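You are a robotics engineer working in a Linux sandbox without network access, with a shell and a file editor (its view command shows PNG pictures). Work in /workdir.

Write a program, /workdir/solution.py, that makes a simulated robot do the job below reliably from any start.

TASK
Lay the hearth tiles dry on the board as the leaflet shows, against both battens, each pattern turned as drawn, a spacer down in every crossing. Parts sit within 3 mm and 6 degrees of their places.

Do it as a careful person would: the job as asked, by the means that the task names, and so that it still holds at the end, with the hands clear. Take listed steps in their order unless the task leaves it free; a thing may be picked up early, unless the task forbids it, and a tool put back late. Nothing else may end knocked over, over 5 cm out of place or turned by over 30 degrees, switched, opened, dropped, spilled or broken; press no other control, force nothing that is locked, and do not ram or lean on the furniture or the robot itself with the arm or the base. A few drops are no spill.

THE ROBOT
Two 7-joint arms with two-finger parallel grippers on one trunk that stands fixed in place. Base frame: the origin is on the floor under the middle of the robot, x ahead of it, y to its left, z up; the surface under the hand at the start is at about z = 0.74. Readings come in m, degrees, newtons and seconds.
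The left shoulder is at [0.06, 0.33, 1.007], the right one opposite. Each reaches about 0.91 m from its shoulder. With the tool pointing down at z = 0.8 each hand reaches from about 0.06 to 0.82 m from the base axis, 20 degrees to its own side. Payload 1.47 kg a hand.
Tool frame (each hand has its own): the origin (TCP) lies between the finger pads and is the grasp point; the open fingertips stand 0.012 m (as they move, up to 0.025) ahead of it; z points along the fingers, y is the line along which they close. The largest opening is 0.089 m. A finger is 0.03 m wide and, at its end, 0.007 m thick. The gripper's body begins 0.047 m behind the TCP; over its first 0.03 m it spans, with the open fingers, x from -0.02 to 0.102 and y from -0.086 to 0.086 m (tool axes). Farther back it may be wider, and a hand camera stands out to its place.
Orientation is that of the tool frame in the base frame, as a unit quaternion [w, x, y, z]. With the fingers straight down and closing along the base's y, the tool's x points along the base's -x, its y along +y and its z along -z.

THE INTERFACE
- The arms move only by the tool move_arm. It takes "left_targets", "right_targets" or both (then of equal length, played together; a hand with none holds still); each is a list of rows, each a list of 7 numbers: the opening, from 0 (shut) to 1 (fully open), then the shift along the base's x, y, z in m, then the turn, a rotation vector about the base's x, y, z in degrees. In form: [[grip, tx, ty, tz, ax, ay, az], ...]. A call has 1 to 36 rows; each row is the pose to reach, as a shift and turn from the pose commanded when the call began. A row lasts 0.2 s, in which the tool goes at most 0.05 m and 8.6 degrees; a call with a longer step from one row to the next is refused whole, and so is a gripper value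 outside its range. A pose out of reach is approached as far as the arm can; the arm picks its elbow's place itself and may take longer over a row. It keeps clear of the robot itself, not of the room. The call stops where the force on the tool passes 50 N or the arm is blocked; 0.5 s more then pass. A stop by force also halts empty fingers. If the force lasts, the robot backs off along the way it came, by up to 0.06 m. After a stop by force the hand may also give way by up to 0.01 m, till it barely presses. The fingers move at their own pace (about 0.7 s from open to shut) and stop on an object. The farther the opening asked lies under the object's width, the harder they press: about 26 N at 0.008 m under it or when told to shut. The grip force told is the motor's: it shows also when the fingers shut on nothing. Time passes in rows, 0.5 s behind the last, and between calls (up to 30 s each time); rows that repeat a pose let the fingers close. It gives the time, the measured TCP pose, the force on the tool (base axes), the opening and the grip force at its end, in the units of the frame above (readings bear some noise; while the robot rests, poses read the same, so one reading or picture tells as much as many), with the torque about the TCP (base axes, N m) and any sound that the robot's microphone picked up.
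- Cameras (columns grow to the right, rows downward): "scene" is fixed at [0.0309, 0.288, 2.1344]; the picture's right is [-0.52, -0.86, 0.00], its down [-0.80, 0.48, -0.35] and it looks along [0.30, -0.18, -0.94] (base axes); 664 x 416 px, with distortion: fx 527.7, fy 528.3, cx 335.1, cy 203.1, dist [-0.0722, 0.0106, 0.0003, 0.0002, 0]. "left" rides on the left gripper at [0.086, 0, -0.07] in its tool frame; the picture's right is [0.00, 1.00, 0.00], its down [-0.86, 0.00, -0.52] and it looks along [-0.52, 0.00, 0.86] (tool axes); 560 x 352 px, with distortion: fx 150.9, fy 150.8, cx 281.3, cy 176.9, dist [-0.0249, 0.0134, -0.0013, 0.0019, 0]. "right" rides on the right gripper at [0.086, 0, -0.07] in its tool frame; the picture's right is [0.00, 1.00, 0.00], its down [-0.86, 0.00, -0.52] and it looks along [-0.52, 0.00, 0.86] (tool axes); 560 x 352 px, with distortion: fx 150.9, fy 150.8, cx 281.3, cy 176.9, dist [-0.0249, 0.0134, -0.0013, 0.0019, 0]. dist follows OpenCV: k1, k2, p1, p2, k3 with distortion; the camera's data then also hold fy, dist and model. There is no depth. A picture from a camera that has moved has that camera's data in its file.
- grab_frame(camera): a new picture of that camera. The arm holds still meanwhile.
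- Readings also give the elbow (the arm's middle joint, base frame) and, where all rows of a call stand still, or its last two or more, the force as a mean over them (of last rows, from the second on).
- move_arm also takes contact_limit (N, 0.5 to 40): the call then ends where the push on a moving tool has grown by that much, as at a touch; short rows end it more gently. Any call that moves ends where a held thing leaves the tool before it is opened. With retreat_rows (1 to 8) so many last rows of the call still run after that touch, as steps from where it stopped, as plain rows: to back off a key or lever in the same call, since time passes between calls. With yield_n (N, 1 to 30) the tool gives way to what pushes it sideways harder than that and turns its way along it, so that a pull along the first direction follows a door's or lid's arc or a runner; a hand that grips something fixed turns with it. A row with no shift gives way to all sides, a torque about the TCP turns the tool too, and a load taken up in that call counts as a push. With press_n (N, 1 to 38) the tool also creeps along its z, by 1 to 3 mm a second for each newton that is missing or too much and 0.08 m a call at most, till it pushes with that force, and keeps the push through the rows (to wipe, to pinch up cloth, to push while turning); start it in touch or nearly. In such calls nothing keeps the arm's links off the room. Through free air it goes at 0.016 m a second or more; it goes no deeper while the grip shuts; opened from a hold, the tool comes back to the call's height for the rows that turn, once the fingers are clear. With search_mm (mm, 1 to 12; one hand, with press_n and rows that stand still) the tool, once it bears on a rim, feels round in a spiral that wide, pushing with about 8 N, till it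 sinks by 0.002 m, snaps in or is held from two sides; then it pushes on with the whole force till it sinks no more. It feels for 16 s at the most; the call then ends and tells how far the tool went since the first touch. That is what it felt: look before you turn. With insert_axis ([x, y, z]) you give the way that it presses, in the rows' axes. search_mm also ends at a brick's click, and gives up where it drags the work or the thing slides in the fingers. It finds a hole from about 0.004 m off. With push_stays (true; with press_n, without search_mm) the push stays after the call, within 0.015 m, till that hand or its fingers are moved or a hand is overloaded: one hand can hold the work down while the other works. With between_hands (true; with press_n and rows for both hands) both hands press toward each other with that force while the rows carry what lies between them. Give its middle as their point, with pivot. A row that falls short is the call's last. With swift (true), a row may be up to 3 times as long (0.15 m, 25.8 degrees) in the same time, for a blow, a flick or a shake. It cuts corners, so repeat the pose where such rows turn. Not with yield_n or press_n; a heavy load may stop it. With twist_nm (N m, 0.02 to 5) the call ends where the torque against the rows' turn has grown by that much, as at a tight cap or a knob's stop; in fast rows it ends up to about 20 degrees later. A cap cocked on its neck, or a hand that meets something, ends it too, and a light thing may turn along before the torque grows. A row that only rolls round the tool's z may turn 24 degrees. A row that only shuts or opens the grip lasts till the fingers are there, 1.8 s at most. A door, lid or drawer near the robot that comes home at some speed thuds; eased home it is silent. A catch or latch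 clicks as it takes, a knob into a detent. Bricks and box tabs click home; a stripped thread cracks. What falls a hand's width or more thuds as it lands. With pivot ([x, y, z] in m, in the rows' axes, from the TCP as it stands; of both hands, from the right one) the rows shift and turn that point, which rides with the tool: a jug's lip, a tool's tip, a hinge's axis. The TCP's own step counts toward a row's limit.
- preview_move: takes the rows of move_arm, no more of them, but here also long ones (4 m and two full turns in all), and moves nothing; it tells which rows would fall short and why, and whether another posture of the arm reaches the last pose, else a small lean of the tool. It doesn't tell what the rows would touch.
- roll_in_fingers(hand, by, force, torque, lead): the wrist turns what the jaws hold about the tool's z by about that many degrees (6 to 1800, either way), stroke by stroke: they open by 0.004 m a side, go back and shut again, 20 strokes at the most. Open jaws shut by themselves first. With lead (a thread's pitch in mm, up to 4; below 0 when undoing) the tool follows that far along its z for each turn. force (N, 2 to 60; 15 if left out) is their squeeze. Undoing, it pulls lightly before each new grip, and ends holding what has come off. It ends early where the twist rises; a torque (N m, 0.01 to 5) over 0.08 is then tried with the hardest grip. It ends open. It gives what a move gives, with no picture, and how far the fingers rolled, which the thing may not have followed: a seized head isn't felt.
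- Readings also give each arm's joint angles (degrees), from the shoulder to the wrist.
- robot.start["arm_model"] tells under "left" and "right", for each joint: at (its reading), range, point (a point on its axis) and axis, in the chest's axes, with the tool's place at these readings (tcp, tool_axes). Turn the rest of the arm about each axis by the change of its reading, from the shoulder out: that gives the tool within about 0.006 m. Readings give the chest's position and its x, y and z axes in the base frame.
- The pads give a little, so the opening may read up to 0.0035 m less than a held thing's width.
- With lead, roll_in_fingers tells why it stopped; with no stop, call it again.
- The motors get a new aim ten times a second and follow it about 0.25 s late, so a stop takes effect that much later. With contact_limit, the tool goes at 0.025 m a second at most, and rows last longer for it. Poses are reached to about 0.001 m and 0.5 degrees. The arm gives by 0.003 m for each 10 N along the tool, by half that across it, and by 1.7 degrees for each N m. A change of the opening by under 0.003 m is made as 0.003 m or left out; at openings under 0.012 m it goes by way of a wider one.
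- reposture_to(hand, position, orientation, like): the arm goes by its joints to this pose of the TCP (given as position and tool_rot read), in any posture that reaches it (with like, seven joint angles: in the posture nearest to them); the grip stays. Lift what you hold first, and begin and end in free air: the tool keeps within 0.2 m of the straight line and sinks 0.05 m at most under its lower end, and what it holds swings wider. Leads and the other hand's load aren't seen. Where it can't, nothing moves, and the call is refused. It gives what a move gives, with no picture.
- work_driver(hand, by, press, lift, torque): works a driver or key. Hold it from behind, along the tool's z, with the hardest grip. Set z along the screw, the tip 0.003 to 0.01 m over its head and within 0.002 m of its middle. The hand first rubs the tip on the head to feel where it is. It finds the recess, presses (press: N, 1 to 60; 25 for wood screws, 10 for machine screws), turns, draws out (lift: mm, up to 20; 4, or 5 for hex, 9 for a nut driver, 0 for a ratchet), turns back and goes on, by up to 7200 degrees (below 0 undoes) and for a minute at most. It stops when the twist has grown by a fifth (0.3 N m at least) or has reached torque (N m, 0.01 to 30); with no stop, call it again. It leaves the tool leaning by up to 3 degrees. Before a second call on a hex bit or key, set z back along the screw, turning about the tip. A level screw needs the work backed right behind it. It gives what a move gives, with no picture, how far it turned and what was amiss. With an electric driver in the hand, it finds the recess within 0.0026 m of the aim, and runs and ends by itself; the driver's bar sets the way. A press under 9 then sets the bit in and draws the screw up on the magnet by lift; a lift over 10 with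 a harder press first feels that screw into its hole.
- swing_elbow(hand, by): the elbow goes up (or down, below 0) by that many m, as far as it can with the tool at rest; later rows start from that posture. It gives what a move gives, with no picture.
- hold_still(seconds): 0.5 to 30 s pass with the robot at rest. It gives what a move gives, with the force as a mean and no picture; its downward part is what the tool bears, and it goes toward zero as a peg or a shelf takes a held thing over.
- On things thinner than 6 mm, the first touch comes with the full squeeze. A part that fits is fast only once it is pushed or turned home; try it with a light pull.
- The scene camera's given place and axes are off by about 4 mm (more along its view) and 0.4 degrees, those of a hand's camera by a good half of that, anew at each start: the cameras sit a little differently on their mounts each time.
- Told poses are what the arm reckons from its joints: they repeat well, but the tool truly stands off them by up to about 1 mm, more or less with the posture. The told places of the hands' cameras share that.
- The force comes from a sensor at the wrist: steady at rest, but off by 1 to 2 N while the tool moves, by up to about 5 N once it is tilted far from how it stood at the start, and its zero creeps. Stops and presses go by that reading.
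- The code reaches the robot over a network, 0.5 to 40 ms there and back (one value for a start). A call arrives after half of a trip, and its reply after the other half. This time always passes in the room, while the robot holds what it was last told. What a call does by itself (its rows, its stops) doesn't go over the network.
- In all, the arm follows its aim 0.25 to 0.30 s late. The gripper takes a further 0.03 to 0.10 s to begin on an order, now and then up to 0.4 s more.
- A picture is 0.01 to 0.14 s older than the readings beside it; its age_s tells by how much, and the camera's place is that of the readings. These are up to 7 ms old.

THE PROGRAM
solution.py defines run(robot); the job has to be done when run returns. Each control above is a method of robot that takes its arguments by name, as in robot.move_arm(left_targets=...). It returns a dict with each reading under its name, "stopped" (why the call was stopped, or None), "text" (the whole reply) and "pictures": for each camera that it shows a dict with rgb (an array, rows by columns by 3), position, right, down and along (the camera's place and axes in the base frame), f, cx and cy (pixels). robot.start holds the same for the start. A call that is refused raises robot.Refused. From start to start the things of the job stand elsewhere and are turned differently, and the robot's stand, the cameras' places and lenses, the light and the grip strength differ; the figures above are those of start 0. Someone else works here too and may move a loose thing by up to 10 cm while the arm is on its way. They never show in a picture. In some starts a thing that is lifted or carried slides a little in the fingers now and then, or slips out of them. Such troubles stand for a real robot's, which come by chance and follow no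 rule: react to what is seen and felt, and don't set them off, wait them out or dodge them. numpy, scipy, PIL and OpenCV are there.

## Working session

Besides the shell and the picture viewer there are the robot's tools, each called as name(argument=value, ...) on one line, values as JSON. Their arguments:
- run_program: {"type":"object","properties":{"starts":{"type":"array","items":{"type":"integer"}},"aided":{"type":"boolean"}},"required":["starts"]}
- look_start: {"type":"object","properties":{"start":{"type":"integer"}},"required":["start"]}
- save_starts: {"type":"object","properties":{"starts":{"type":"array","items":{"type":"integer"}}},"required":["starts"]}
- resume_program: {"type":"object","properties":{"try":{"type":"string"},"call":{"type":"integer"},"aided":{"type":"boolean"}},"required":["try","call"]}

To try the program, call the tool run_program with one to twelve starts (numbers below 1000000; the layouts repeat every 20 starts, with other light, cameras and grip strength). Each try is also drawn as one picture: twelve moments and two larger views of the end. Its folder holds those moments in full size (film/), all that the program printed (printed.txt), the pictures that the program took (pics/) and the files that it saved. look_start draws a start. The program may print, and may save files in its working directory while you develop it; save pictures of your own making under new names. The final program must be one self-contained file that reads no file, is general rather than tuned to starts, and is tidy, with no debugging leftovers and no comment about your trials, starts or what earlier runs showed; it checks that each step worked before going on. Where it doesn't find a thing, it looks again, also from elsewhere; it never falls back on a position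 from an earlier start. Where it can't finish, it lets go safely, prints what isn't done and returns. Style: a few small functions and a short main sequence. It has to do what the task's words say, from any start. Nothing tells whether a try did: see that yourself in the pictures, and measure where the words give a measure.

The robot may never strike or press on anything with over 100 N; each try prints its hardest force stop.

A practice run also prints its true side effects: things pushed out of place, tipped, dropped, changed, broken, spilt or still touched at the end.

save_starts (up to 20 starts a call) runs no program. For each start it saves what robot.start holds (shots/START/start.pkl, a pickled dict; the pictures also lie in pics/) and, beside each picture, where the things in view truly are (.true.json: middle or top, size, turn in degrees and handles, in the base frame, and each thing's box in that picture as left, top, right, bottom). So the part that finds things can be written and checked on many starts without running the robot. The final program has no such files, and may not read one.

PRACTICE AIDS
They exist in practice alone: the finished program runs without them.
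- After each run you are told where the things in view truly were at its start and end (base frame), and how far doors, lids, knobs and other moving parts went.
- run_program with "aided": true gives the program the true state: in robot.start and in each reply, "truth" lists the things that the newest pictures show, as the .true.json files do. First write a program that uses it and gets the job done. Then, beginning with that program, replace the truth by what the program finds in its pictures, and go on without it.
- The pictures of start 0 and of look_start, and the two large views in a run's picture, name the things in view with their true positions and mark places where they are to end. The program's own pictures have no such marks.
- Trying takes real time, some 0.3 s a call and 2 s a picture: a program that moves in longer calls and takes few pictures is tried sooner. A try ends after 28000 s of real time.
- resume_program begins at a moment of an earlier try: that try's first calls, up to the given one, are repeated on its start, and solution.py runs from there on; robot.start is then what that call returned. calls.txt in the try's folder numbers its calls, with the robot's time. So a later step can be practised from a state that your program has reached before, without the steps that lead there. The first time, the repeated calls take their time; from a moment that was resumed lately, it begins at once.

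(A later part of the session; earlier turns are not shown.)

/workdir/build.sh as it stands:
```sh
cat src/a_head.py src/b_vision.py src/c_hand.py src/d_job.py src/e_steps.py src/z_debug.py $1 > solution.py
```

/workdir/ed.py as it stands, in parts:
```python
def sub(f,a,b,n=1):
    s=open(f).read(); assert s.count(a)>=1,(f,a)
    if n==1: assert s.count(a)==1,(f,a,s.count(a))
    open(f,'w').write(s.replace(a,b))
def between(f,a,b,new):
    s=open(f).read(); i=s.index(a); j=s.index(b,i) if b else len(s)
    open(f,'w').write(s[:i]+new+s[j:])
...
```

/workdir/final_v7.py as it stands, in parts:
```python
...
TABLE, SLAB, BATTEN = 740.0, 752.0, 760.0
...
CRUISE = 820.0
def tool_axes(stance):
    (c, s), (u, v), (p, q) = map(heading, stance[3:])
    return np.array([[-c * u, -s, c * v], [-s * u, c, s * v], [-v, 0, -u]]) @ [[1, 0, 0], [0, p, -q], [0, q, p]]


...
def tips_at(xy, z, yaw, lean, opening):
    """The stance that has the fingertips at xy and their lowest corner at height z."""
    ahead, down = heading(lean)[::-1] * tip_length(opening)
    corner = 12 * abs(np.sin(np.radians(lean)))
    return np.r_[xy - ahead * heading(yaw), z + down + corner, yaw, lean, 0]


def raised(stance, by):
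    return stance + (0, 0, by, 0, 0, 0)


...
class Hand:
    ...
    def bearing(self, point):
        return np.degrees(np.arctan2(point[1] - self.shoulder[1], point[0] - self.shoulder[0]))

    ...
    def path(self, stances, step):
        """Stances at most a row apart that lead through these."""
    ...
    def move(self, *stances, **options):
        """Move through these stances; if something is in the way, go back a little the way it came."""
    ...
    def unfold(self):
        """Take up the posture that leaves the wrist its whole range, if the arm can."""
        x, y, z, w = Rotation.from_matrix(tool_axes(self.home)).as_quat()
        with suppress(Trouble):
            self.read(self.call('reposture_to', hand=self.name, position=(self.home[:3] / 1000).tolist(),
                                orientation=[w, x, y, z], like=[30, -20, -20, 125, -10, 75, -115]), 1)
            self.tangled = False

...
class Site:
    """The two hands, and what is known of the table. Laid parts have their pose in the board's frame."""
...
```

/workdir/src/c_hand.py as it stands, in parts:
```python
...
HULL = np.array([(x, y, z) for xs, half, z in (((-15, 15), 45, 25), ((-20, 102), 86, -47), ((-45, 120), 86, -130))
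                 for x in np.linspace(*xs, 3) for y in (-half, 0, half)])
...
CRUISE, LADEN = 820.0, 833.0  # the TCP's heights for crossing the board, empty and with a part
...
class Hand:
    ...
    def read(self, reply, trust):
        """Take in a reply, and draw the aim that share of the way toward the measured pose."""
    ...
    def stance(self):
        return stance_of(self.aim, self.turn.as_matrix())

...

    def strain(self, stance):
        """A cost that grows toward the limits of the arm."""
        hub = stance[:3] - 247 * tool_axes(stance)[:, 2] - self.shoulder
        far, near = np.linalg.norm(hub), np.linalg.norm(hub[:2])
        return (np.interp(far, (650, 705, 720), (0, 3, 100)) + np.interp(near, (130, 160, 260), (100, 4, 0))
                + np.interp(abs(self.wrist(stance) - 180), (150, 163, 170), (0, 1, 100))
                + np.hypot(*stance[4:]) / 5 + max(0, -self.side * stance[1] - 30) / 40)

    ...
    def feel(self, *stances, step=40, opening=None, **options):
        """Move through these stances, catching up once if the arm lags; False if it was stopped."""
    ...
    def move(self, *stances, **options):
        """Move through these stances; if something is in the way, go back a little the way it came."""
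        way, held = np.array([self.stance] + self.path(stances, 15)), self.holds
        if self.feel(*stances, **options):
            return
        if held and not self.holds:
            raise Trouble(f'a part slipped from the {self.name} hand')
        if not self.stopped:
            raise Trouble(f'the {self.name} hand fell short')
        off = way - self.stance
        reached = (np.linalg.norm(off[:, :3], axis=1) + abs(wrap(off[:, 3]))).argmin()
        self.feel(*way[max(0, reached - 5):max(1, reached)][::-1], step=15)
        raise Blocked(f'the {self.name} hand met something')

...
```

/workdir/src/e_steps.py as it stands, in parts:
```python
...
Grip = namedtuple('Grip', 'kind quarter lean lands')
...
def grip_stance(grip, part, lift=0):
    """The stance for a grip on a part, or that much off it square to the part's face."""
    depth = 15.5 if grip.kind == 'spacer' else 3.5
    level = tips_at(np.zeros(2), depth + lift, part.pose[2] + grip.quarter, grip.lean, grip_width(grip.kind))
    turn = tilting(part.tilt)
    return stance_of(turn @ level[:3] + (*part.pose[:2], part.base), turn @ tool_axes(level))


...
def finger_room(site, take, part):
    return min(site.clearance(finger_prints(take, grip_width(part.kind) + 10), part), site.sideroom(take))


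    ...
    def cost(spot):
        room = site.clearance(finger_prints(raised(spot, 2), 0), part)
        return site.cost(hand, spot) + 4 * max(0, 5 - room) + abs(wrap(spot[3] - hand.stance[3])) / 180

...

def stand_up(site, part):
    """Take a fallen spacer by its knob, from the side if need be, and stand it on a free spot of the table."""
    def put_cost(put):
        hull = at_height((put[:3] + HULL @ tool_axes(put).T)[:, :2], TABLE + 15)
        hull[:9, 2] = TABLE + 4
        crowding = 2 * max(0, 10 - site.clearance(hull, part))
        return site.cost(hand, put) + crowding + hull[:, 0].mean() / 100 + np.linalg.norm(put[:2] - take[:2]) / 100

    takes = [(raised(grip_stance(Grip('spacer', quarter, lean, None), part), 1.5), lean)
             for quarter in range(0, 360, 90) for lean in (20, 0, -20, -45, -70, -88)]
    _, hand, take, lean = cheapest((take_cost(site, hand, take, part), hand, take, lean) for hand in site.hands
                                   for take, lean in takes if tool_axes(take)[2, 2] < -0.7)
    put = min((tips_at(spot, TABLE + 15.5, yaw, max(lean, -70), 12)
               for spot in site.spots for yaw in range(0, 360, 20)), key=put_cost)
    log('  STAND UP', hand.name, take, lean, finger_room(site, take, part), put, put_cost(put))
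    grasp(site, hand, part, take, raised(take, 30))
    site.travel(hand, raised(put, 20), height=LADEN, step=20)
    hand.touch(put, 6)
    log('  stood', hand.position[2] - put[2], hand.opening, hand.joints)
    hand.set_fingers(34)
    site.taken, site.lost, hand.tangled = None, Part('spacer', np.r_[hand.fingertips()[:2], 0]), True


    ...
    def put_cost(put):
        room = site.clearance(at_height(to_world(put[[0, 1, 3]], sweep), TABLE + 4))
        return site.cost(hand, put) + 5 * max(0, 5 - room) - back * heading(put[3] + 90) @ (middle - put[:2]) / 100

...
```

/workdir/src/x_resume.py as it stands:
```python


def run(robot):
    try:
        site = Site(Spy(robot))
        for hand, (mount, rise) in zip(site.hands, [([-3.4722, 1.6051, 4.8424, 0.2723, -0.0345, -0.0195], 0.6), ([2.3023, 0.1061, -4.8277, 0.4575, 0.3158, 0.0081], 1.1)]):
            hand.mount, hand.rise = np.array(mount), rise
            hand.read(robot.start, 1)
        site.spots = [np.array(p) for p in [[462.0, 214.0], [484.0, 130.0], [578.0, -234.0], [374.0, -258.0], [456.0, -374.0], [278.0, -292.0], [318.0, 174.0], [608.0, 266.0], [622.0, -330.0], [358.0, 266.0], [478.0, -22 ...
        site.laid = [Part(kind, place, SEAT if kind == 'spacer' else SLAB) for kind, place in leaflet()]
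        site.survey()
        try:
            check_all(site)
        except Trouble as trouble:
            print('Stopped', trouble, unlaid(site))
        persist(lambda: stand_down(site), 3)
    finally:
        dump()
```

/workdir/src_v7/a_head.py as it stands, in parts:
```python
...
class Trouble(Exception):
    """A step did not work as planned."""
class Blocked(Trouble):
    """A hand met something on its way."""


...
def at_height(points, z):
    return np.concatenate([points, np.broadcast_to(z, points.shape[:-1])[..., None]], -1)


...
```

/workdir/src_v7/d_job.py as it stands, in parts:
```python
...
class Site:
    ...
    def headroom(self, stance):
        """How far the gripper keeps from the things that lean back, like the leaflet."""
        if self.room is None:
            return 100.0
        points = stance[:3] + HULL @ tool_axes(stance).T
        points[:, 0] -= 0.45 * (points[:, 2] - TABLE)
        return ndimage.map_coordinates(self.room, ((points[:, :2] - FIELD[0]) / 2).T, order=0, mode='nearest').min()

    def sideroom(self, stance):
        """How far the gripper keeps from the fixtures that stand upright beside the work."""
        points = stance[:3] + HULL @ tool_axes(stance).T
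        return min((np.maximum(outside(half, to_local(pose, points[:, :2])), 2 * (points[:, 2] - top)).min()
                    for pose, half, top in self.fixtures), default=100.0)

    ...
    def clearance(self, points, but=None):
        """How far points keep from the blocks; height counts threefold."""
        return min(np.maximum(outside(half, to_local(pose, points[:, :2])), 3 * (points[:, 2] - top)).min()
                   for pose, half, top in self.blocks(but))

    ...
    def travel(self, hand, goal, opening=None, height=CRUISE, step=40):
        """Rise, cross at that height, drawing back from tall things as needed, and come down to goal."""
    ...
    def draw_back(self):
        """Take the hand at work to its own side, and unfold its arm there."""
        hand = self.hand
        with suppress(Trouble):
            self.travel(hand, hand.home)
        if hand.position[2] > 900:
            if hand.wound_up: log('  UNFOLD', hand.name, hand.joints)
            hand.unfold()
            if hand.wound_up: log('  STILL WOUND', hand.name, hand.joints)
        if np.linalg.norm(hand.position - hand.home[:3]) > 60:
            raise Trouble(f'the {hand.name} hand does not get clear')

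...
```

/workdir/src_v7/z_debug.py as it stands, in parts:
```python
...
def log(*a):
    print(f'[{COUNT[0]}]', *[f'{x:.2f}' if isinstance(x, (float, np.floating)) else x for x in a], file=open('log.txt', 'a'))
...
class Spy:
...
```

```bash
cd /workdir && python - <<'E'
import re,glob,collections
C=collections.Counter(); n=0
for f in sorted(glob.glob('runs/0[3-5]*/log.txt')):
    kind=None; n+=1
    L=open(f).read().split('\n')
    for i,l in enumerate(L):
        m=re.match(r'\[\d+\] (corner|red|star|blue|spacer|strip) \[',l)
        if m: kind=m.group(1)
        if 'left the tool' in l:
            C[kind]+=1
            if kind=='spacer': print(f,l[:60],'|',[x[:80] for x in L[i+1:i+5]])
print(n,C)
E
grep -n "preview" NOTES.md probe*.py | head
```

```text
runs/046_start68/log.txt [351] STOP stopped in row 7 (left hand): the held thing left | ['[351] TROUBLE a part slipped from the left hand', '[357]   lies [(0.1, [502.0, 132.0, 766.0], 95, 1)] []', '[363]   lies [(0.08, [502.0, 132.0, 766.0], 96, 1)] []', '[363]   choice left 1.59 [501.58 131.38 793.9  -83.85  -0.    -0.  ] 36.11']
56 Counter({'corner': 14, 'red': 8, 'star': 8, 'blue': 5, 'strip': 2, 'spacer': 1})
probe3.py:11:            r=robot.preview_move(left_targets=[[0,*map(float,t),0,0,yaw]])
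```

```bash
cd /workdir
cat > src/x_reach.py <<'E'


def run(robot):
    site = Site(Spy(robot)); hand = site.hand
    for h in site.hands: h.unfold()
    for take in ([420, -80, 860, -90, 15, 0], [420, -80, 860, 200, 15, 0]):
        hand.move(np.array(take, float))
        print('from', take, hand.joints)
        for spot in ((280, -70), (280, 60), (300, -200), (300, -330), (380, -260), (470, -230), (470, -380), (580, -240), (400, 170)):
            line = []
            for rel in range(30, 331, 30):
                put = tips_at(np.array(spot, float), TABLE + 15.5, hand.bearing(spot) + hand.side * rel, -70, 12)
                rows = hand.path([raised(put, 58), put], 40)
                rows = rows[::-(-len(rows) // 35)] + rows[-1:]
                turns = Rotation.from_matrix([tool_axes(row) for row in rows]) * hand.turn.inv()
                t = np.c_[np.full(len(rows), 0.1), (np.array(rows)[:, :3] - hand.aim) / 1000, turns.as_rotvec(degrees=True)]
                try: text = robot.preview_move(right_targets=t.tolist())['text']
                except robot.Refused as e: text = 'REF ' + str(e)
                hub = put[:3] - 247 * tool_axes(put)[:, 2]
                log(take[3], spot, rel, hub.round(), round(np.linalg.norm(hub - hand.shoulder)), text.replace('\n', ' ')[:260])
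E
sh build.sh src/x_reach.py
```

```text
(no output)
```

resume_program(try="049_start90", call=960)

```text
start 90: the program ran to its end; ended at 1869 s after 202 calls; force stops 0; side effects: none; picture: runs/054_start90/film.png
truly, at the start (base frame, m): tile layout board middle [0.463, -0.055, 0.75], turned 5.0 degrees; black and red corner tile middle [0.46, 0.215, 0.745], turned -88.0 degrees; plain red tile middle [0.314, 0.175, 0.745], turned -13.0 degrees; plain red tile middle [0.276, -0.293, 0.745], turned -122.0 degrees; black and red corner tile middle [0.373, -0.257, 0.745], turned 20.0 degrees; beige star tile middle [0.623, -0.33, 0.745], turned 81.0 degrees; blue half rosette tile middle [0.585, 0.157, 0.745], turned -97.0 degrees; blue half rosette tile middle [0.478, -0.228, 0.745], turned 0.0 degrees; beige star tile middle [0.356, 0.266, 0.745], turned -88.0 degrees; black and red corner tile middle [0.48, 0.131, 0.745], turned -15.0 degrees; plain red tile middle [0.607, 0.265, 0.745], turned 108.0 degrees; plain red tile middle [0.455, -0.374, 0.745], turned 3.0 degrees; black and red corner tile middle [0.577, -0.233, 0.745], turned -2.0 degrees; green tile spacer middle [0.396, 0.167, 0.753], turned 173.0 degrees; green tile spacer middle [0.269, 0.056, 0.753], turned -179.0 degrees; green tile spacer middle [0.277, 0.007, 0.753], turned 94.0 degrees
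truly, at the end (base frame, m): tile layout board middle [0.463, -0.055, 0.75], turned 5.0 degrees; black and red corner tile middle [0.542, 0.017, 0.758], turned -85.0 degrees; plain red tile middle [0.433, 0.008, 0.758], turned 4.0 degrees; plain red tile middle [0.44, -0.102, 0.758], turned -86.0 degrees; black and red corner tile middle [0.385, -0.106, 0.758], turned 95.0 degrees; beige star tile middle [0.381, -0.051, 0.758], turned 95.0 degrees; blue half rosette tile middle [0.491, -0.042, 0.758], turned -175.0 degrees; blue half rosette tile middle [0.436, -0.046, 0.758], turned 4.0 degrees; beige star tile middle [0.546, -0.038, 0.758], turned -176.0 degrees; black and red corner tile middle [0.376, 0.004, 0.758], turned 5.0 degrees; plain red tile middle [0.496, -0.097, 0.758], turned 95.0 degrees; plain red tile middle [0.487, 0.012, 0.758], turned 95.0 degrees; black and red corner tile middle [0.551, -0.092, 0.758], turned -175.0 degrees; green tile spacer middle [0.462, -0.017, 0.768], turned -176.0 degrees; green tile spacer middle [0.517, -0.012, 0.768], turned -176.0 degrees; green tile spacer middle [0.406, -0.021, 0.768], turned 95.0 degrees
from [420, -80, 860, -90, 15, 0] [24.2, 9.6, 16.2, 123.4, -16.3, 58.4, -39.6]
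from [420, -80, 860, 200, 15, 0] [23.3, 12.8, 10.3, 118.0, 1.5, 63.7, 13.0]
```

```bash
cd /workdir && cp final_v7.py solution.py; head -12 runs/054_start90/log.txt | cut -c1-330; wc -l runs/054_start90/log.txt
```

```text
[3] -90 (280, -70) 30 [521.  17. 860.] 595 every row is in reach
[3] -90 (280, -70) 60 [ 532. -116.  860.] 539 every row is in reach
[3] -90 (280, -70) 90 [ 475. -235.  860.] 451 every row is in reach
[3] -90 (280, -70) 120 [ 367. -311.  860.] 341 every row is in reach
[3] -90 (280, -70) 150 [ 234. -322.  860.] 228 every row is in reach
[3] -90 (280, -70) 180 [ 115. -265.  860.] 170 right hand would fall short: row 15, 16, 17, 18, 19, 20, 21 (row 15: the arm would meet the robot's body; short by 0.005 m and 3.0 degrees; no clear posture reaches the last pose from here; it does with the tool turned by [-11.0, 10.0, 0.0] degrees about the b
[3] -90 (280, -70) 210 [  39. -157.  860.] 228 right hand would fall short: row 15, 16, 17, 18, 19, 20, 21, 22, 23, 24 (row 15: the arm would meet the robot's body; short by 0.003 m and 2.0 degrees; no clear posture reaches the last pose from here; it does with the tool turned by [-5.0, -2.0, -14.0] degree
[3] -90 (280, -70) 240 [ 28. -24. 860.] 341 every row is in reach
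[3] -90 (280, -70) 270 [ 85.  95. 860.] 451 every row is in reach
[3] -90 (280, -70) 300 [193. 171. 860.] 539 every row is in reach
[3] -90 (280, -70) 330 [326. 182. 860.] 595 every row is in reach
[3] -90 (280, 60) 30 [500. 190. 860.] 697 right hand would fall short: row 28, 29, 30 (row 28: the arm is stretched; short by 0.029 m and 0.0 degrees; no clear posture reaches the last pose from here; it does with the tool turned by [9.0, -7.0, -10.0] degrees about the base axes)
198 runs/054_start90/log.txt
```

```bash
cd /workdir && python - <<'E'
import re,collections
T=collections.OrderedDict()
for l in open('runs/054_start90/log.txt'):
    m=re.match(r'\[\d+\] (-?\d+) (\(.*?\)) (\d+) \[(.*?)\] (\d+) (.*)',l)
    t=m.group(6); c='ok' if 'every row' in t else 'BODY' if 'body' in t else 'STR' if 'stretched' in t else 'LIM' if 'limit' in t or 'joint' in t else '?'+t[30:70]
    T.setdefault((m.group(1),m.group(2)),[]).append(f"{c}:{m.group(5)}/{float(m.group(4).split()[0]):.0f}".ljust(13))
print(' '*18,*[str(r).ljust(13) for r in range(30,331,30)])
for k,v in T.items(): print((k[0]+k[1]).ljust(18),*v)
E
```

```text
                   30            60            90            120           150           180           210           240           270           300           330          
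-90(280, -70)      ok:595/521    ok:539/532    ok:451/475    ok:341/367    ok:228/234    BODY:170/115  BODY:228/39   ok:341/28     ok:451/85     ok:539/193    ok:595/326   
-90(280, 60)       STR:697/500   ok:634/536    ok:536/503    ok:416/410    ok:298/283    ok:242/154    ok:298/60     ok:416/24     ?ow 25, 26, 27, 28, 29, 30 (row 25: the a:536/57 ?ow 28, 29, 30, 31, 32, 33, 34 (row 28: t:634/150 STR:697/277  
-90(300, -200)     ok:532/556    ok:481/518    ok:402/422    ok:303/293    BODY:202/166  BODY:148/75   BODY:202/44   ok:303/82     ok:402/178    ok:481/307    ok:532/434   
-90(300, -330)     ok:501/522    ok:454/428    ok:381/300    ok:289/172    BODY:196/78   BODY:148/44   LIM:196/78    BODY:289/172  ok:381/300    ok:454/428    ok:501/522   
-90(380, -260)     ok:583/624    ok:528/552    ok:441/435    ok:333/302    BODY:222/191  BODY:163/130  BODY:222/136  ok:333/208    ok:441/325    ok:528/458    ok:583/569   
-90(470, -230)     ok:673/716    ok:611/647    ok:515/531    ok:397/398    ok:279/285    ok:222/221    ok:279/224    ok:397/293    ok:515/409    LIM:611/542   LIM:673/655  
-90(470, -380)     ok:664/675    ok:603/570    ok:508/439    ok:390/316    ok:273/234    ok:215/216    ok:273/265    ok:390/370    LIM:508/501   LIM:603/624   LIM:664/706  
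-90(580, -240)     STR:774/820   ok:708/744    ok:605/624    ok:480/492    ok:363/383    ok:309/328    ok:363/340    ok:480/416    ok:605/536    LIM:708/668   LIM:774/777  
-90(400, 170)      STR:849/631   STR:779/655   ok:673/612    ok:546/511    ok:430/381    ok:378/256    ok:430/169    ok:546/145    ok:673/188    STR:779/289   STR:849/419  
200(280, -70)      ok:595/521    ok:539/532    ok:451/475    ok:341/367    ok:228/234    LIM:170/115   ok:228/39     ok:341/28     ok:451/85     ok:539/193    ok:595/326   
200(280, 60)       LIM:697/500   ok:634/536    ok:536/503    ok:416/410    ok:298/283    BODY:242/154  ok:298/60     ok:416/24     ?ow 17, 18, 19, 20, 21, 22 (row 17: the a:536/57 ?ow 19, 20, 21, 22, 23, 24, 25 (row 19: t:634/150 STR:697/277  
200(300, -200)     ok:532/556    ok:481/518    ok:402/422    ok:303/293    ok:202/166    BODY:148/75   BODY:202/44   ok:303/82     ok:402/178    ok:481/307    ok:532/434   
200(300, -330)     ok:501/522    ok:454/428    ok:381/300    LIM:289/172   BODY:196/78   BODY:148/44   LIM:196/78    ok:289/172    ok:381/300    ok:454/428    ok:501/522   
200(380, -260)     ok:583/624    ok:528/552    ok:441/435    ok:333/302    ok:222/191    LIM:163/130   LIM:222/136   ok:333/208    ok:441/325    ok:528/458    ok:583/569   
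200(470, -230)     ok:673/716    ok:611/647    ok:515/531    ok:397/398    ok:279/285    LIM:222/221   ok:279/224    ok:397/293    ok:515/409    ok:611/542    ok:673/655   
200(470, -380)     ok:664/675    ok:603/570    ok:508/439    ok:390/316    ok:273/234    LIM:215/216   ok:273/265    ok:390/370    ok:508/501    ok:603/624    ok:664/706   
200(580, -240)     STR:774/820   ok:708/744    ok:605/624    ok:480/492    ok:363/383    ok:309/328    ok:363/340    ok:480/416    ok:605/536    ok:708/668    STR:774/777  
200(400, 170)      STR:849/631   STR:779/655   ok:673/612    ok:546/511    ok:430/381    ok:378/256    ok:430/169    ok:546/145    ok:673/188    STR:779/289   STR:849/419  
```

```bash
cd /workdir && python - <<'E'
from ed import *
sub(A,'"""A hand met something on its way."""','"""A hand did not get where it was sent."""')
sub(C,"raise Trouble(f'the {self.name} hand fell short')","raise Blocked(f'the {self.name} hand fell short')")
sub(C,'''    def strain(self, stance):
        """A cost that grows toward the limits of the arm."""
        hub = stance[:3] - 247 * tool_axes(stance)[:, 2] - self.shoulder
''','''    def hub(self, stance):
        """Where the wrist is, from the shoulder."""
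        return stance[:3] - 247 * tool_axes(stance)[:, 2] - self.shoulder

    def strain(self, stance):
        """A cost that grows toward the limits of the arm."""
        hub = self.hub(stance)
''')
sub(D,'''            self.travel(hand, hand.home)
        if hand.position[2] > 900:''','''            self.travel(hand, hand.home)
        if hand.position[2] < 900:
            hand.feel(raised(hand.stance, 930 - hand.position[2]), step=5, contact_limit=5)
        if hand.position[2] > 900:''')
between(E,"def stand_up(site, part):","    takes = [(raised(grip_stance(Grip('spacer'",'''def sideways_cost(site, hand, put, part):
    """The cost of a stance with the gripper nearly level: the arm should not be cramped, and needs room behind it."""
    hull = at_height((put[:3] + HULL @ tool_axes(put).T)[:, :2], TABLE + 15)
    hull[:9, 2] = TABLE + 4
    hub, wrist = hand.hub(put), put - np.r_[150 * tool_axes(put)[:, 2], 0, 0, 0]
    room = min(site.clearance(hull, part), site.headroom(wrist) - 20, site.sideroom(wrist) - 20)
    cramp = max(0, 400 - np.linalg.norm(hub)) / 10 + max(0, 190 - hub[0]) / 5 + max(0, hand.wrist(put) - 260) / 5
    return site.cost(hand, put) + 2 * max(0, 10 - room) + cramp + hull[:, 0].mean() / 100


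def stand_up(site, part):
    """Take a fallen spacer by its knob, from the side if need be, and stand it on a free spot of the table."""
''')
sub(E,'''    put = min((tips_at(spot, TABLE + 15.5, yaw, max(lean, -70), 12)
               for spot in site.spots for yaw in range(0, 360, 20)), key=put_cost)
''','''    put = min((tips_at(spot, TABLE + 15.5, yaw, max(lean, -70), 12) for spot in site.spots for yaw in range(0, 360, 20)),
              key=lambda put: sideways_cost(site, hand, put, part) + np.linalg.norm(put[:2] - take[:2]) / 100)
''')
sub(E,"finger_room(site, take, part), put, put_cost(put))","finger_room(site, take, part), put, sideways_cost(site, hand, put, part), hand.wrist(put), hand.hub(put))")
E
grep -n "def stand_up" -A22 src/e_steps.py; cat mkbench.py; cat src/x_bench.py; cat src/x_drop.py; sh build.sh src/x_resume.py
```

```text
204:def stand_up(site, part):
205-    """Take a fallen spacer by its knob, from the side if need be, and stand it on a free spot of the table."""
206-    takes = [(raised(grip_stance(Grip('spacer', quarter, lean, None), part), 1.5), lean)
207-             for quarter in range(0, 360, 90) for lean in (20, 0, -20, -45, -70, -88)]
208-    _, hand, take, lean = cheapest((take_cost(site, hand, take, part), hand, take, lean) for hand in site.hands
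209-                                   for take, lean in takes if tool_axes(take)[2, 2] < -0.7)
210-    put = min((tips_at(spot, TABLE + 15.5, yaw, max(lean, -70), 12) for spot in site.spots for yaw in range(0, 360, 20)),
211-              key=lambda put: sideways_cost(site, hand, put, part) + np.linalg.norm(put[:2] - take[:2]) / 100)
212-    log('  STAND UP', hand.name, take, lean, finger_room(site, take, part), put, sideways_cost(site, hand, put, part), hand.wrist(put), hand.hub(put))
213-    grasp(site, hand, part, take, raised(take, 30))
214-    site.travel(hand, raised(put, 20), height=LADEN, step=20)
215-    hand.touch(put, 6)
216-    log('  stood', hand.position[2] - put[2], hand.opening, hand.joints)
217-    hand.set_fingers(34)
218-    site.taken, site.lost, hand.tangled = None, Part('spacer', np.r_[hand.fingertips()[:2], 0]), True
219-
220-
221-def roll_back(site, grip):
222-    """Set a strip that lay on its side on a free spot of the table, and tip it over with one finger."""
223-    def put_cost(put):
224-        room = site.clearance(at_height(to_world(put[[0, 1, 3]], sweep), TABLE + 4))
225-        return site.cost(hand, put) + 5 * max(0, 5 - room) - back * heading(put[3] + 90) @ (middle - put[:2]) / 100
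226-
import sys, vw, numpy as np
run,start,call,n=map(int,sys.argv[1:5]); extra=sys.argv[5:]
r=[r for r in vw.rec(run,start) if r['call']>call][0]
H={k:(np.round(m,3).tolist(),float(z),np.round(b,2).tolist()) for k,(m,z,b) in r['hands'].items()}
open('src/x_bench.py','w').write(f'''
HANDS, LAID, VACANT, N = {H!r}, {len(r['laid'])}, {np.round([p[1][:2] for p in [q for q in vw.rec(run,start) if q['label']=='inspect'][0]['loose']],1).tolist()!r}, {n}
def get_ready(site):
    for h in site.hands:
        m, z, b = HANDS[h.name]; h.mount, h.rise, h.board, h.evidence = np.array(m), z, np.array(b), np.eye(3); h.read(h.robot.start, 1); h.asked = h.opening
    site.hand = min(site.hands, key=lambda h: h.position[2])
    site.laid = [Part(k, p, SEAT if k == 'spacer' else SLAB) for k, p in list(leaflet())[:LAID]]
    site.spots = [np.array(v) for v in VACANT]
    site.survey()
RNG = np.random.default_rng(); _carry = carry; DROPS = Counter()
def carry(site, grip, goal):
    hand = site.hand
    if DROPS[len(site.laid)] >= N or np.linalg.norm(hand.stance[:2] - site.taken[:2]) > 25:
        return _carry(site, grip, goal)
    DROPS[len(site.laid)] += 1; RETRY[0] = True
    if DROPS[len(site.laid)] == 1: FROM[0] = hand.stance
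    rim = mesh(*(np.linspace(-h, h, 5) for h in np.add(KINDS[grip.kind].half, 4))).reshape(-1, 2)
    hard = RNG.random() < HARD
    end = hand.path([goal], 40)[-1]
    for _ in range(20):
        s = RNG.uniform(0.1, 1.1)
        mid = np.r_[FROM[0][:2] + s * (end - FROM[0])[:2] + RNG.uniform(-25, 25, 2), 0, end[3] + RNG.uniform(-50, 50), end[4:]]
        pts = to_world(np.r_[mid[:2], mid[3] - grip.quarter], rim)
        hs = [sum(site.clearance(np.array([[*p, z]]), None) <= 0 for z in (745, 756, 761, 770)) for p in pts]
        mid[2] = goal[2]
        if (np.ptp(hs) > 0) == hard and site.cost(hand, mid) < 20: break
    tallest = SEAT + 26 if any(part.kind == 'spacer' for part in site.laid) else TABLE + 26
    mid[2] = grip_stance(grip, Part(grip.kind, np.zeros(3), tallest + 8))[2]
    _carry(site, grip, mid)
    hand.set_fingers(grip_width(grip.kind) + 14); hand.move(raised(hand.stance, 25)); hand.set_fingers(max(0, grip_width(grip.kind) - 10))
    log('  DROPPED at', to_local(site.board, mid[:2]))
    hand.position = hand.position + np.r_[20 * heading(RNG.uniform(0, 360)), 0]
    raise Trouble('dropped')
FROM = [None]; RETRY = [False]; HARD = 0.7; COUNT_PARTS = 1
def lay_all(site):
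    for kind, place in list(leaflet())[LAID:LAID + COUNT_PARTS]:
        log(kind, place)
        step = set_spacer if kind == 'spacer' else lay_tile
        persist(lambda: step(site, kind, place), N + 10, lambda: regroup(site))
def check_all(site): pass
'''+'\n'.join(extra)+'\n')

HANDS, LAID, VACANT, N = {'right': ([-3.918, -1.226, 5.795, 0.026, -0.082, 0.138], 0.10000000000002274, [657.84, 148.11, 269.96]), 'left': ([-0.369, 0.687, -4.225, 0.043, -0.319, -0.283], 0.5, [657.24, 146.98, 269.98])}, 11, [[488.0, -152.0], [640.0, 436.0], [696.0, -152.0], [484.0, 266.0], [476.0, -230.0], [572.0, -258.0], [698.0, 328.0], [676.0, -258.0], [580.0, 318.0], [572.0, -156.0], [654.0, 228.0], [400.0, -86.0], [388.0, 92.0], [388.0, -30.0], [410.0, 50.0], [418.0, 144.0], [368.0, 30.0], [430.0, 392.0], [386.0, -192.0]], 0
def get_ready(site):
    for h in site.hands:
        m, z, b = HANDS[h.name]; h.mount, h.rise, h.board, h.evidence = np.array(m), z, np.array(b), np.eye(3); h.read(h.robot.start, 1); h.asked = h.opening
    site.hand = min(site.hands, key=lambda h: h.position[2])
    site.laid = [Part(k, p, SEAT if k == 'spacer' else SLAB) for k, p in list(leaflet())[:LAID]]
    site.spots = [np.array(v) for v in VACANT]
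    site.survey()
RNG = np.random.default_rng(); _carry = carry; DROPS = Counter()
def carry(site, grip, goal):
    hand = site.hand
    if DROPS[len(site.laid)] >= N or np.linalg.norm(hand.stance[:2] - site.taken[:2]) > 25:
        return _carry(site, grip, goal)
    DROPS[len(site.laid)] += 1; RETRY[0] = True
    if DROPS[len(site.laid)] == 1: FROM[0] = hand.stance
    rim = mesh(*(np.linspace(-h, h, 5) for h in np.add(KINDS[grip.kind].half, 4))).reshape(-1, 2)
    hard = RNG.random() < HARD
    end = hand.path([goal], 40)[-1]
    for _ in range(20):
        s = RNG.uniform(0.1, 1.1)
        mid = np.r_[FROM[0][:2] + s * (end - FROM[0])[:2] + RNG.uniform(-25, 25, 2), 0, end[3] + RNG.uniform(-50, 50), end[4:]]
        pts = to_world(np.r_[mid[:2], mid[3] - grip.quarter], rim)
        hs = [sum(site.clearance(np.array([[*p, z]]), None) <= 0 for z in (745, 756, 761, 770)) for p in pts]
        mid[2] = goal[2]
        if (np.ptp(hs) > 0) == hard and site.cost(hand, mid) < 20: break
    tallest = SEAT + 26 if any(part.kind == 'spacer' for part in site.laid) else TABLE + 26
    mid[2] = grip_stance(grip, Part(grip.kind, np.zeros(3), tallest + 8))[2]
    _carry(site, grip, mid)
    hand.set_fingers(grip_width(grip.kind) + 14); hand.move(raised(hand.stance, 25)); hand.set_fingers(max(0, grip_width(grip.kind) - 10))
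    log('  DROPPED at', to_local(site.board, mid[:2]))
    hand.position = hand.position + np.r_[20 * heading(RNG.uniform(0, 360)), 0]
    raise Trouble('dropped')
FROM = [None]; RETRY = [False]; HARD = 0.7; COUNT_PARTS = 1
def lay_all(site):
    for kind, place in list(leaflet())[LAID:LAID + COUNT_PARTS]:
        log(kind, place)
        step = set_spacer if kind == 'spacer' else lay_tile
        persist(lambda: step(site, kind, place), N + 10, lambda: regroup(site))
def check_all(site): pass
COUNT_PARTS=4

_ready = get_ready
def get_ready(site):
    _ready(site)
    hand = site.hands[1]
    part = min(site.loose, key=lambda p: np.linalg.norm(p.pose[:2] - (699, 328)))
    part = inspect(site, hand, part, 90)
    grip = min((Grip('red', q, 0, None) for q in range(0, 360, 90)), key=lambda g: site.cost(hand, grip_stance(g, part)))
    grasp(site, hand, part, grip_stance(grip, part), grip_stance(grip, part, 32))
    put = grip_stance(Grip('red', 0, 0, None), Part('red', np.array([700., 380., 135.])))
    _carry(site, grip, raised(put, 20)); hand.touch(put, 5); hand.set_fingers(62); site.taken = site.lost = None
    drag(site, hand, Part('red', np.array([700., 380., 135.])), np.array([0, 72.]))
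    site.survey()


_carry = carry; RNG = np.random.default_rng(); DROPPED = set(); KINDS_TO_DROP = ('corner', 'red', 'star', 'blue', 'strip')
def carry(site, grip, goal):
    hand = site.hand
    if len(site.laid) in DROPPED or grip.kind not in KINDS_TO_DROP:
        return _carry(site, grip, goal)
    DROPPED.add(len(site.laid))
    start = hand.stance
    end = hand.path([goal], 40)[-1]
    rim = mesh(*(np.linspace(-h, h, 5) for h in KINDS[grip.kind].half)).reshape(-1, 2)
    hard = RNG.random() < 0.85
    for _ in range(12):
        mid = start + RNG.uniform(0.1, 1) * (end - start) + np.r_[RNG.uniform(-12, 12, 2), 0, 0, 0, 0]
        pts = to_world(np.r_[mid[:2], mid[3] - grip.quarter], rim)
        hs = [sum(site.clearance(np.array([[*p, z]]), None) <= 0 for z in (745, 756, 761)) for p in pts]
        if (np.ptp(hs) > 0) == hard and site.cost(hand, mid) < 20: break
    tallest = SEAT + 26 if any(part.kind == 'spacer' for part in site.laid) else TABLE + 26
    mid[2] = grip_stance(grip, Part(grip.kind, np.zeros(3), tallest + 8))[2]
    _carry(site, grip, mid)
    hand.set_fingers(grip_width(grip.kind) + 10); hand.set_fingers(max(0, grip_width(grip.kind) - 10))
    if hand.holds:
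        hand.set_fingers(grip_width(grip.kind) + 10)
    log('  DROPPED at', mid[:2], to_local(site.board, mid[:2]))
    hand.position = hand.position + np.r_[25 * (end - start)[:2] / np.linalg.norm((end - start)[:2]), 0]
    raise Trouble('dropped')
```

resume_program(try="049_start90", call=960)

```text
start 90: the program ran to its end; ended at 2262 s after 245 calls; force stops 0; side effects: none; picture: runs/055_start90/film.png
truly, at the start (base frame, m): tile layout board middle [0.463, -0.055, 0.75], turned 5.0 degrees; black and red corner tile middle [0.46, 0.215, 0.745], turned -88.0 degrees; plain red tile middle [0.314, 0.175, 0.745], turned -13.0 degrees; plain red tile middle [0.276, -0.293, 0.745], turned -122.0 degrees; black and red corner tile middle [0.373, -0.257, 0.745], turned 20.0 degrees; beige star tile middle [0.623, -0.33, 0.745], turned 81.0 degrees; blue half rosette tile middle [0.585, 0.157, 0.745], turned -97.0 degrees; blue half rosette tile middle [0.478, -0.228, 0.745], turned 0.0 degrees; beige star tile middle [0.356, 0.266, 0.745], turned -88.0 degrees; black and red corner tile middle [0.48, 0.131, 0.745], turned -15.0 degrees; plain red tile middle [0.607, 0.265, 0.745], turned 108.0 degrees; plain red tile middle [0.455, -0.374, 0.745], turned 3.0 degrees; black and red corner tile middle [0.577, -0.233, 0.745], turned -2.0 degrees; green tile spacer middle [0.396, 0.167, 0.753], turned 173.0 degrees; green tile spacer middle [0.269, 0.056, 0.753], turned -179.0 degrees; green tile spacer middle [0.277, 0.007, 0.753], turned 94.0 degrees
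truly, at the end (base frame, m): tile layout board middle [0.463, -0.055, 0.75], turned 5.0 degrees; black and red corner tile middle [0.542, 0.017, 0.758], turned -85.0 degrees; plain red tile middle [0.433, 0.008, 0.758], turned 4.0 degrees; plain red tile middle [0.44, -0.102, 0.758], turned -86.0 degrees; beige star tile middle [0.381, -0.051, 0.758], turned 95.0 degrees; blue half rosette tile middle [0.491, -0.042, 0.758], turned -175.0 degrees; blue half rosette tile middle [0.436, -0.046, 0.758], turned 4.0 degrees; beige star tile middle [0.546, -0.038, 0.758], turned -176.0 degrees; black and red corner tile middle [0.376, 0.004, 0.758], turned 5.0 degrees; plain red tile middle [0.496, -0.097, 0.758], turned 95.0 degrees; plain red tile middle [0.487, 0.012, 0.758], turned 95.0 degrees; black and red corner tile middle [0.551, -0.092, 0.758], turned -175.0 degrees; green tile spacer middle [0.462, -0.017, 0.768], turned -176.0 degrees; green tile spacer middle [0.517, -0.012, 0.768], turned -176.0 degrees; green tile spacer middle [0.406, -0.021, 0.768], turned 95.0 degrees; green tile spacer middle [0.521, -0.067, 0.768], turned -85.0 degrees
Stopped the fingers met something beside the spacer part [('spacer', array([ 108.8, -108.8,    0. ]))]
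```

```bash
cd /workdir && cp final_v7.py solution.py; cut -c1-220 runs/055_start90/log.txt | grep -v "  board \|CHECK" | head -150
```

```text
[14]   find_board [0.36, 0.6, 0.77, 0.74]
[14] survey [348.38  28.92   4.56] {'corner': 0, 'red': 0, 'star': 0, 'blue': 0, 'strip': 0, 'spacer': 0} [(array([-45., 454.]), array([188., 316.]))]
[56] spacer [  53.6 -108.8    0. ]
[62]   lies [(0.06, [373.0, -78.0, 773.0], 278, 106)] []
[62]   choice right 63.12 [ 346.21  -81.5   765.92  -83.59    0.83 -105.6 ] -14.56
[62]   STAND UP right [351.43 -80.51 795.36   6.67  17.6    0.87] -88 12.60 [ 289.98 -312.75  775.5   300.    -70.      0.  ] 17.09 64.29 [ 346.03 -183.76 -147.02]
[67]   stood 2.60 12.10 [-13.3, 30.2, -13.8, 132.9, 35.0, 88.5, -175.4]
[69]   UNFOLD right [-13.5, -38.8, -3.9, 146.5, -2.7, 72.0, -135.8]
[78]   lies [(0.09, [282.0, -298.0, 752.0], 28, 2)] []
[78]   choice right 4.20 [ 282.41 -298.76  779.91  118.12   -0.     -0.  ] 44.88
[85]   crossing [0.02 0.3 ] 0.07
[89]   insert 0 (0, 0) 0.20
[95]   SEATED [ 0.12 -1.01] 2.40 0.49 -0.60
[95] spacer [ 108.8 -108.8    0. ]
[102]   lies [(0.99, [458.0, -18.0, 761.0], 354, 133)] []
[108]   lies [(0.98, [526.0, -67.0, 759.0], 83, 122)] []
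[114]   lies [(0.95, [515.0, -12.0, 760.0], 291, 148)] []
[120]   lies [(0.93, [518.0, -12.0, 768.0], 14, 3)] []
[126]   lies [(0.93, [409.0, -72.0, 763.0], 245, 126)] []
[132]   lies [(0.11, [304.0, -66.0, 753.0], 84, 90)] []
[138]   lies [(0.09, [304.0, -67.0, 749.0], 75, 109)] []
[138]   choice right 63.26 [ 329.77  -72.4   739.72   78.45   -2.4  -108.76] -54.52
[138]   STAND UP right [326.33 -70.49 769.38 167.54  20.74  -2.57] -88 -6.70 [ 289.98 -312.75  775.5   300.    -70.      0.  ] 17.09 64.29 [ 346.03 -183.76 -147.02]
[140] TROUBLE the fingers met something beside the spacer part
[147]   lies [(0.07, [304.0, -66.0, 749.0], 76, 106)] []
[147]   choice right 62.66 [ 330.02  -72.05  741.3    78.31   -1.43 -105.74] -52.70
[147]   STAND UP left [325.04 -70.31 770.74 167.85  17.74  -1.5 ] -88 -6.64 [340.52 182.2  775.5   20.   -70.     0.  ] 17.77 47.78 [ 498.62  -68.42 -147.02]
[151] TROUBLE the fingers met something beside the spacer part
[158]   lies [(0.08, [305.0, -67.0, 749.0], 79, 107)] []
[158]   choice right 62.95 [ 331.41  -72.6   740.99   77.87    0.64 -107.14] -51.36
[158]   STAND UP right [326.9  -71.95 770.55 168.09  19.14   0.68] -88 -5.84 [ 289.98 -312.75  775.5   300.    -70.      0.  ] 17.09 64.29 [ 346.03 -183.76 -147.02]
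[162] TROUBLE the fingers met something beside the spacer part
[169]   lies [(0.08, [304.0, -67.0, 749.0], 77, 107)] []
[169]   choice right 62.81 [ 329.78  -72.06  740.63   78.31   -0.83 -106.53] -53.32
[169]   STAND UP left [325.12 -70.68 770.14 168.03  18.53  -0.87] -88 -6.48 [340.52 182.2  775.5   20.   -70.     0.  ] 17.77 47.78 [ 498.62  -68.42 -147.02]
[173] TROUBLE the fingers met something beside the spacer part
[180]   lies [(0.08, [305.0, -67.0, 749.0], 79, 107)] []
[180]   choice right 63.01 [ 331.48  -72.51  740.52   77.81    1.18 -107.44] -52.79
[180]   STAND UP right [327.06 -72.15 770.11 168.23  19.44   1.25] -88 -5.95 [ 289.98 -312.75  775.5   300.    -70.      0.  ] 17.09 64.29 [ 346.03 -183.76 -147.02]
[184] TROUBLE the fingers met something beside the spacer part
[191]   lies [(0.08, [304.0, -66.0, 749.0], 77, 107)] []
[191]   choice right 62.84 [ 329.88  -72.14  740.83   78.02   -1.05 -106.65] -52.75
[191]   STAND UP left [325.3  -70.64 770.35 167.67  18.65  -1.11] -88 -6.70 [340.52 182.2  775.5   20.   -70.     0.  ] 17.77 47.78 [ 498.62  -68.42 -147.02]
[195] TROUBLE the fingers met something beside the spacer part
[202]   lies [(0.08, [305.0, -67.0, 749.0], 78, 107)] []
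[202]   choice right 62.94 [ 331.48  -72.71  740.78   78.22    0.2  -107.11] -51.66
[202]   STAND UP right [326.99 -71.88 770.35 168.29  19.11   0.21] -88 -5.77 [ 289.98 -312.75  775.5   300.    -70.      0.  ] 17.09 64.29 [ 346.03 -183.76 -147.02]
[206] TROUBLE the fingers met something beside the spacer part
[213]   lies [(0.08, [304.0, -66.0, 749.0], 78, 106)] []
[213]   choice right 62.78 [ 329.96  -71.89  741.     78.5    -0.49 -106.37] -52.13
[213]   STAND UP left [325.18 -70.67 770.51 168.34  18.37  -0.52] -88 -6.57 [340.52 182.2  775.5   20.   -70.     0.  ] 17.77 47.78 [ 498.62  -68.42 -147.02]
[217] TROUBLE the fingers met something beside the spacer part
[224]   lies [(0.08, [305.0, -67.0, 749.0], 80, 108)] []
[224]   choice right 63.03 [ 331.35  -72.52  740.48   77.98    1.26 -107.53] -52.87
[224]   STAND UP right [326.96 -72.22 770.08 168.43  19.52   1.34] -88 -5.76 [ 289.98 -312.75  775.5   300.    -70.      0.  ] 17.09 64.29 [ 346.03 -183.76 -147.02]
[228] TROUBLE the fingers met something beside the spacer part
[235]   lies [(0.08, [304.0, -66.0, 749.0], 77, 106)] []
[235]   choice right 62.67 [ 330.15  -71.89  741.3    78.41   -1.12 -105.85] -52.34
[235]   STAND UP left [325.19 -70.31 770.76 168.05  17.84  -1.18] -88 -6.75 [340.52 182.2  775.5   20.   -70.     0.  ] 17.77 47.78 [ 498.62  -68.42 -147.02]
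[239] TROUBLE the fingers met something beside the spacer part
```

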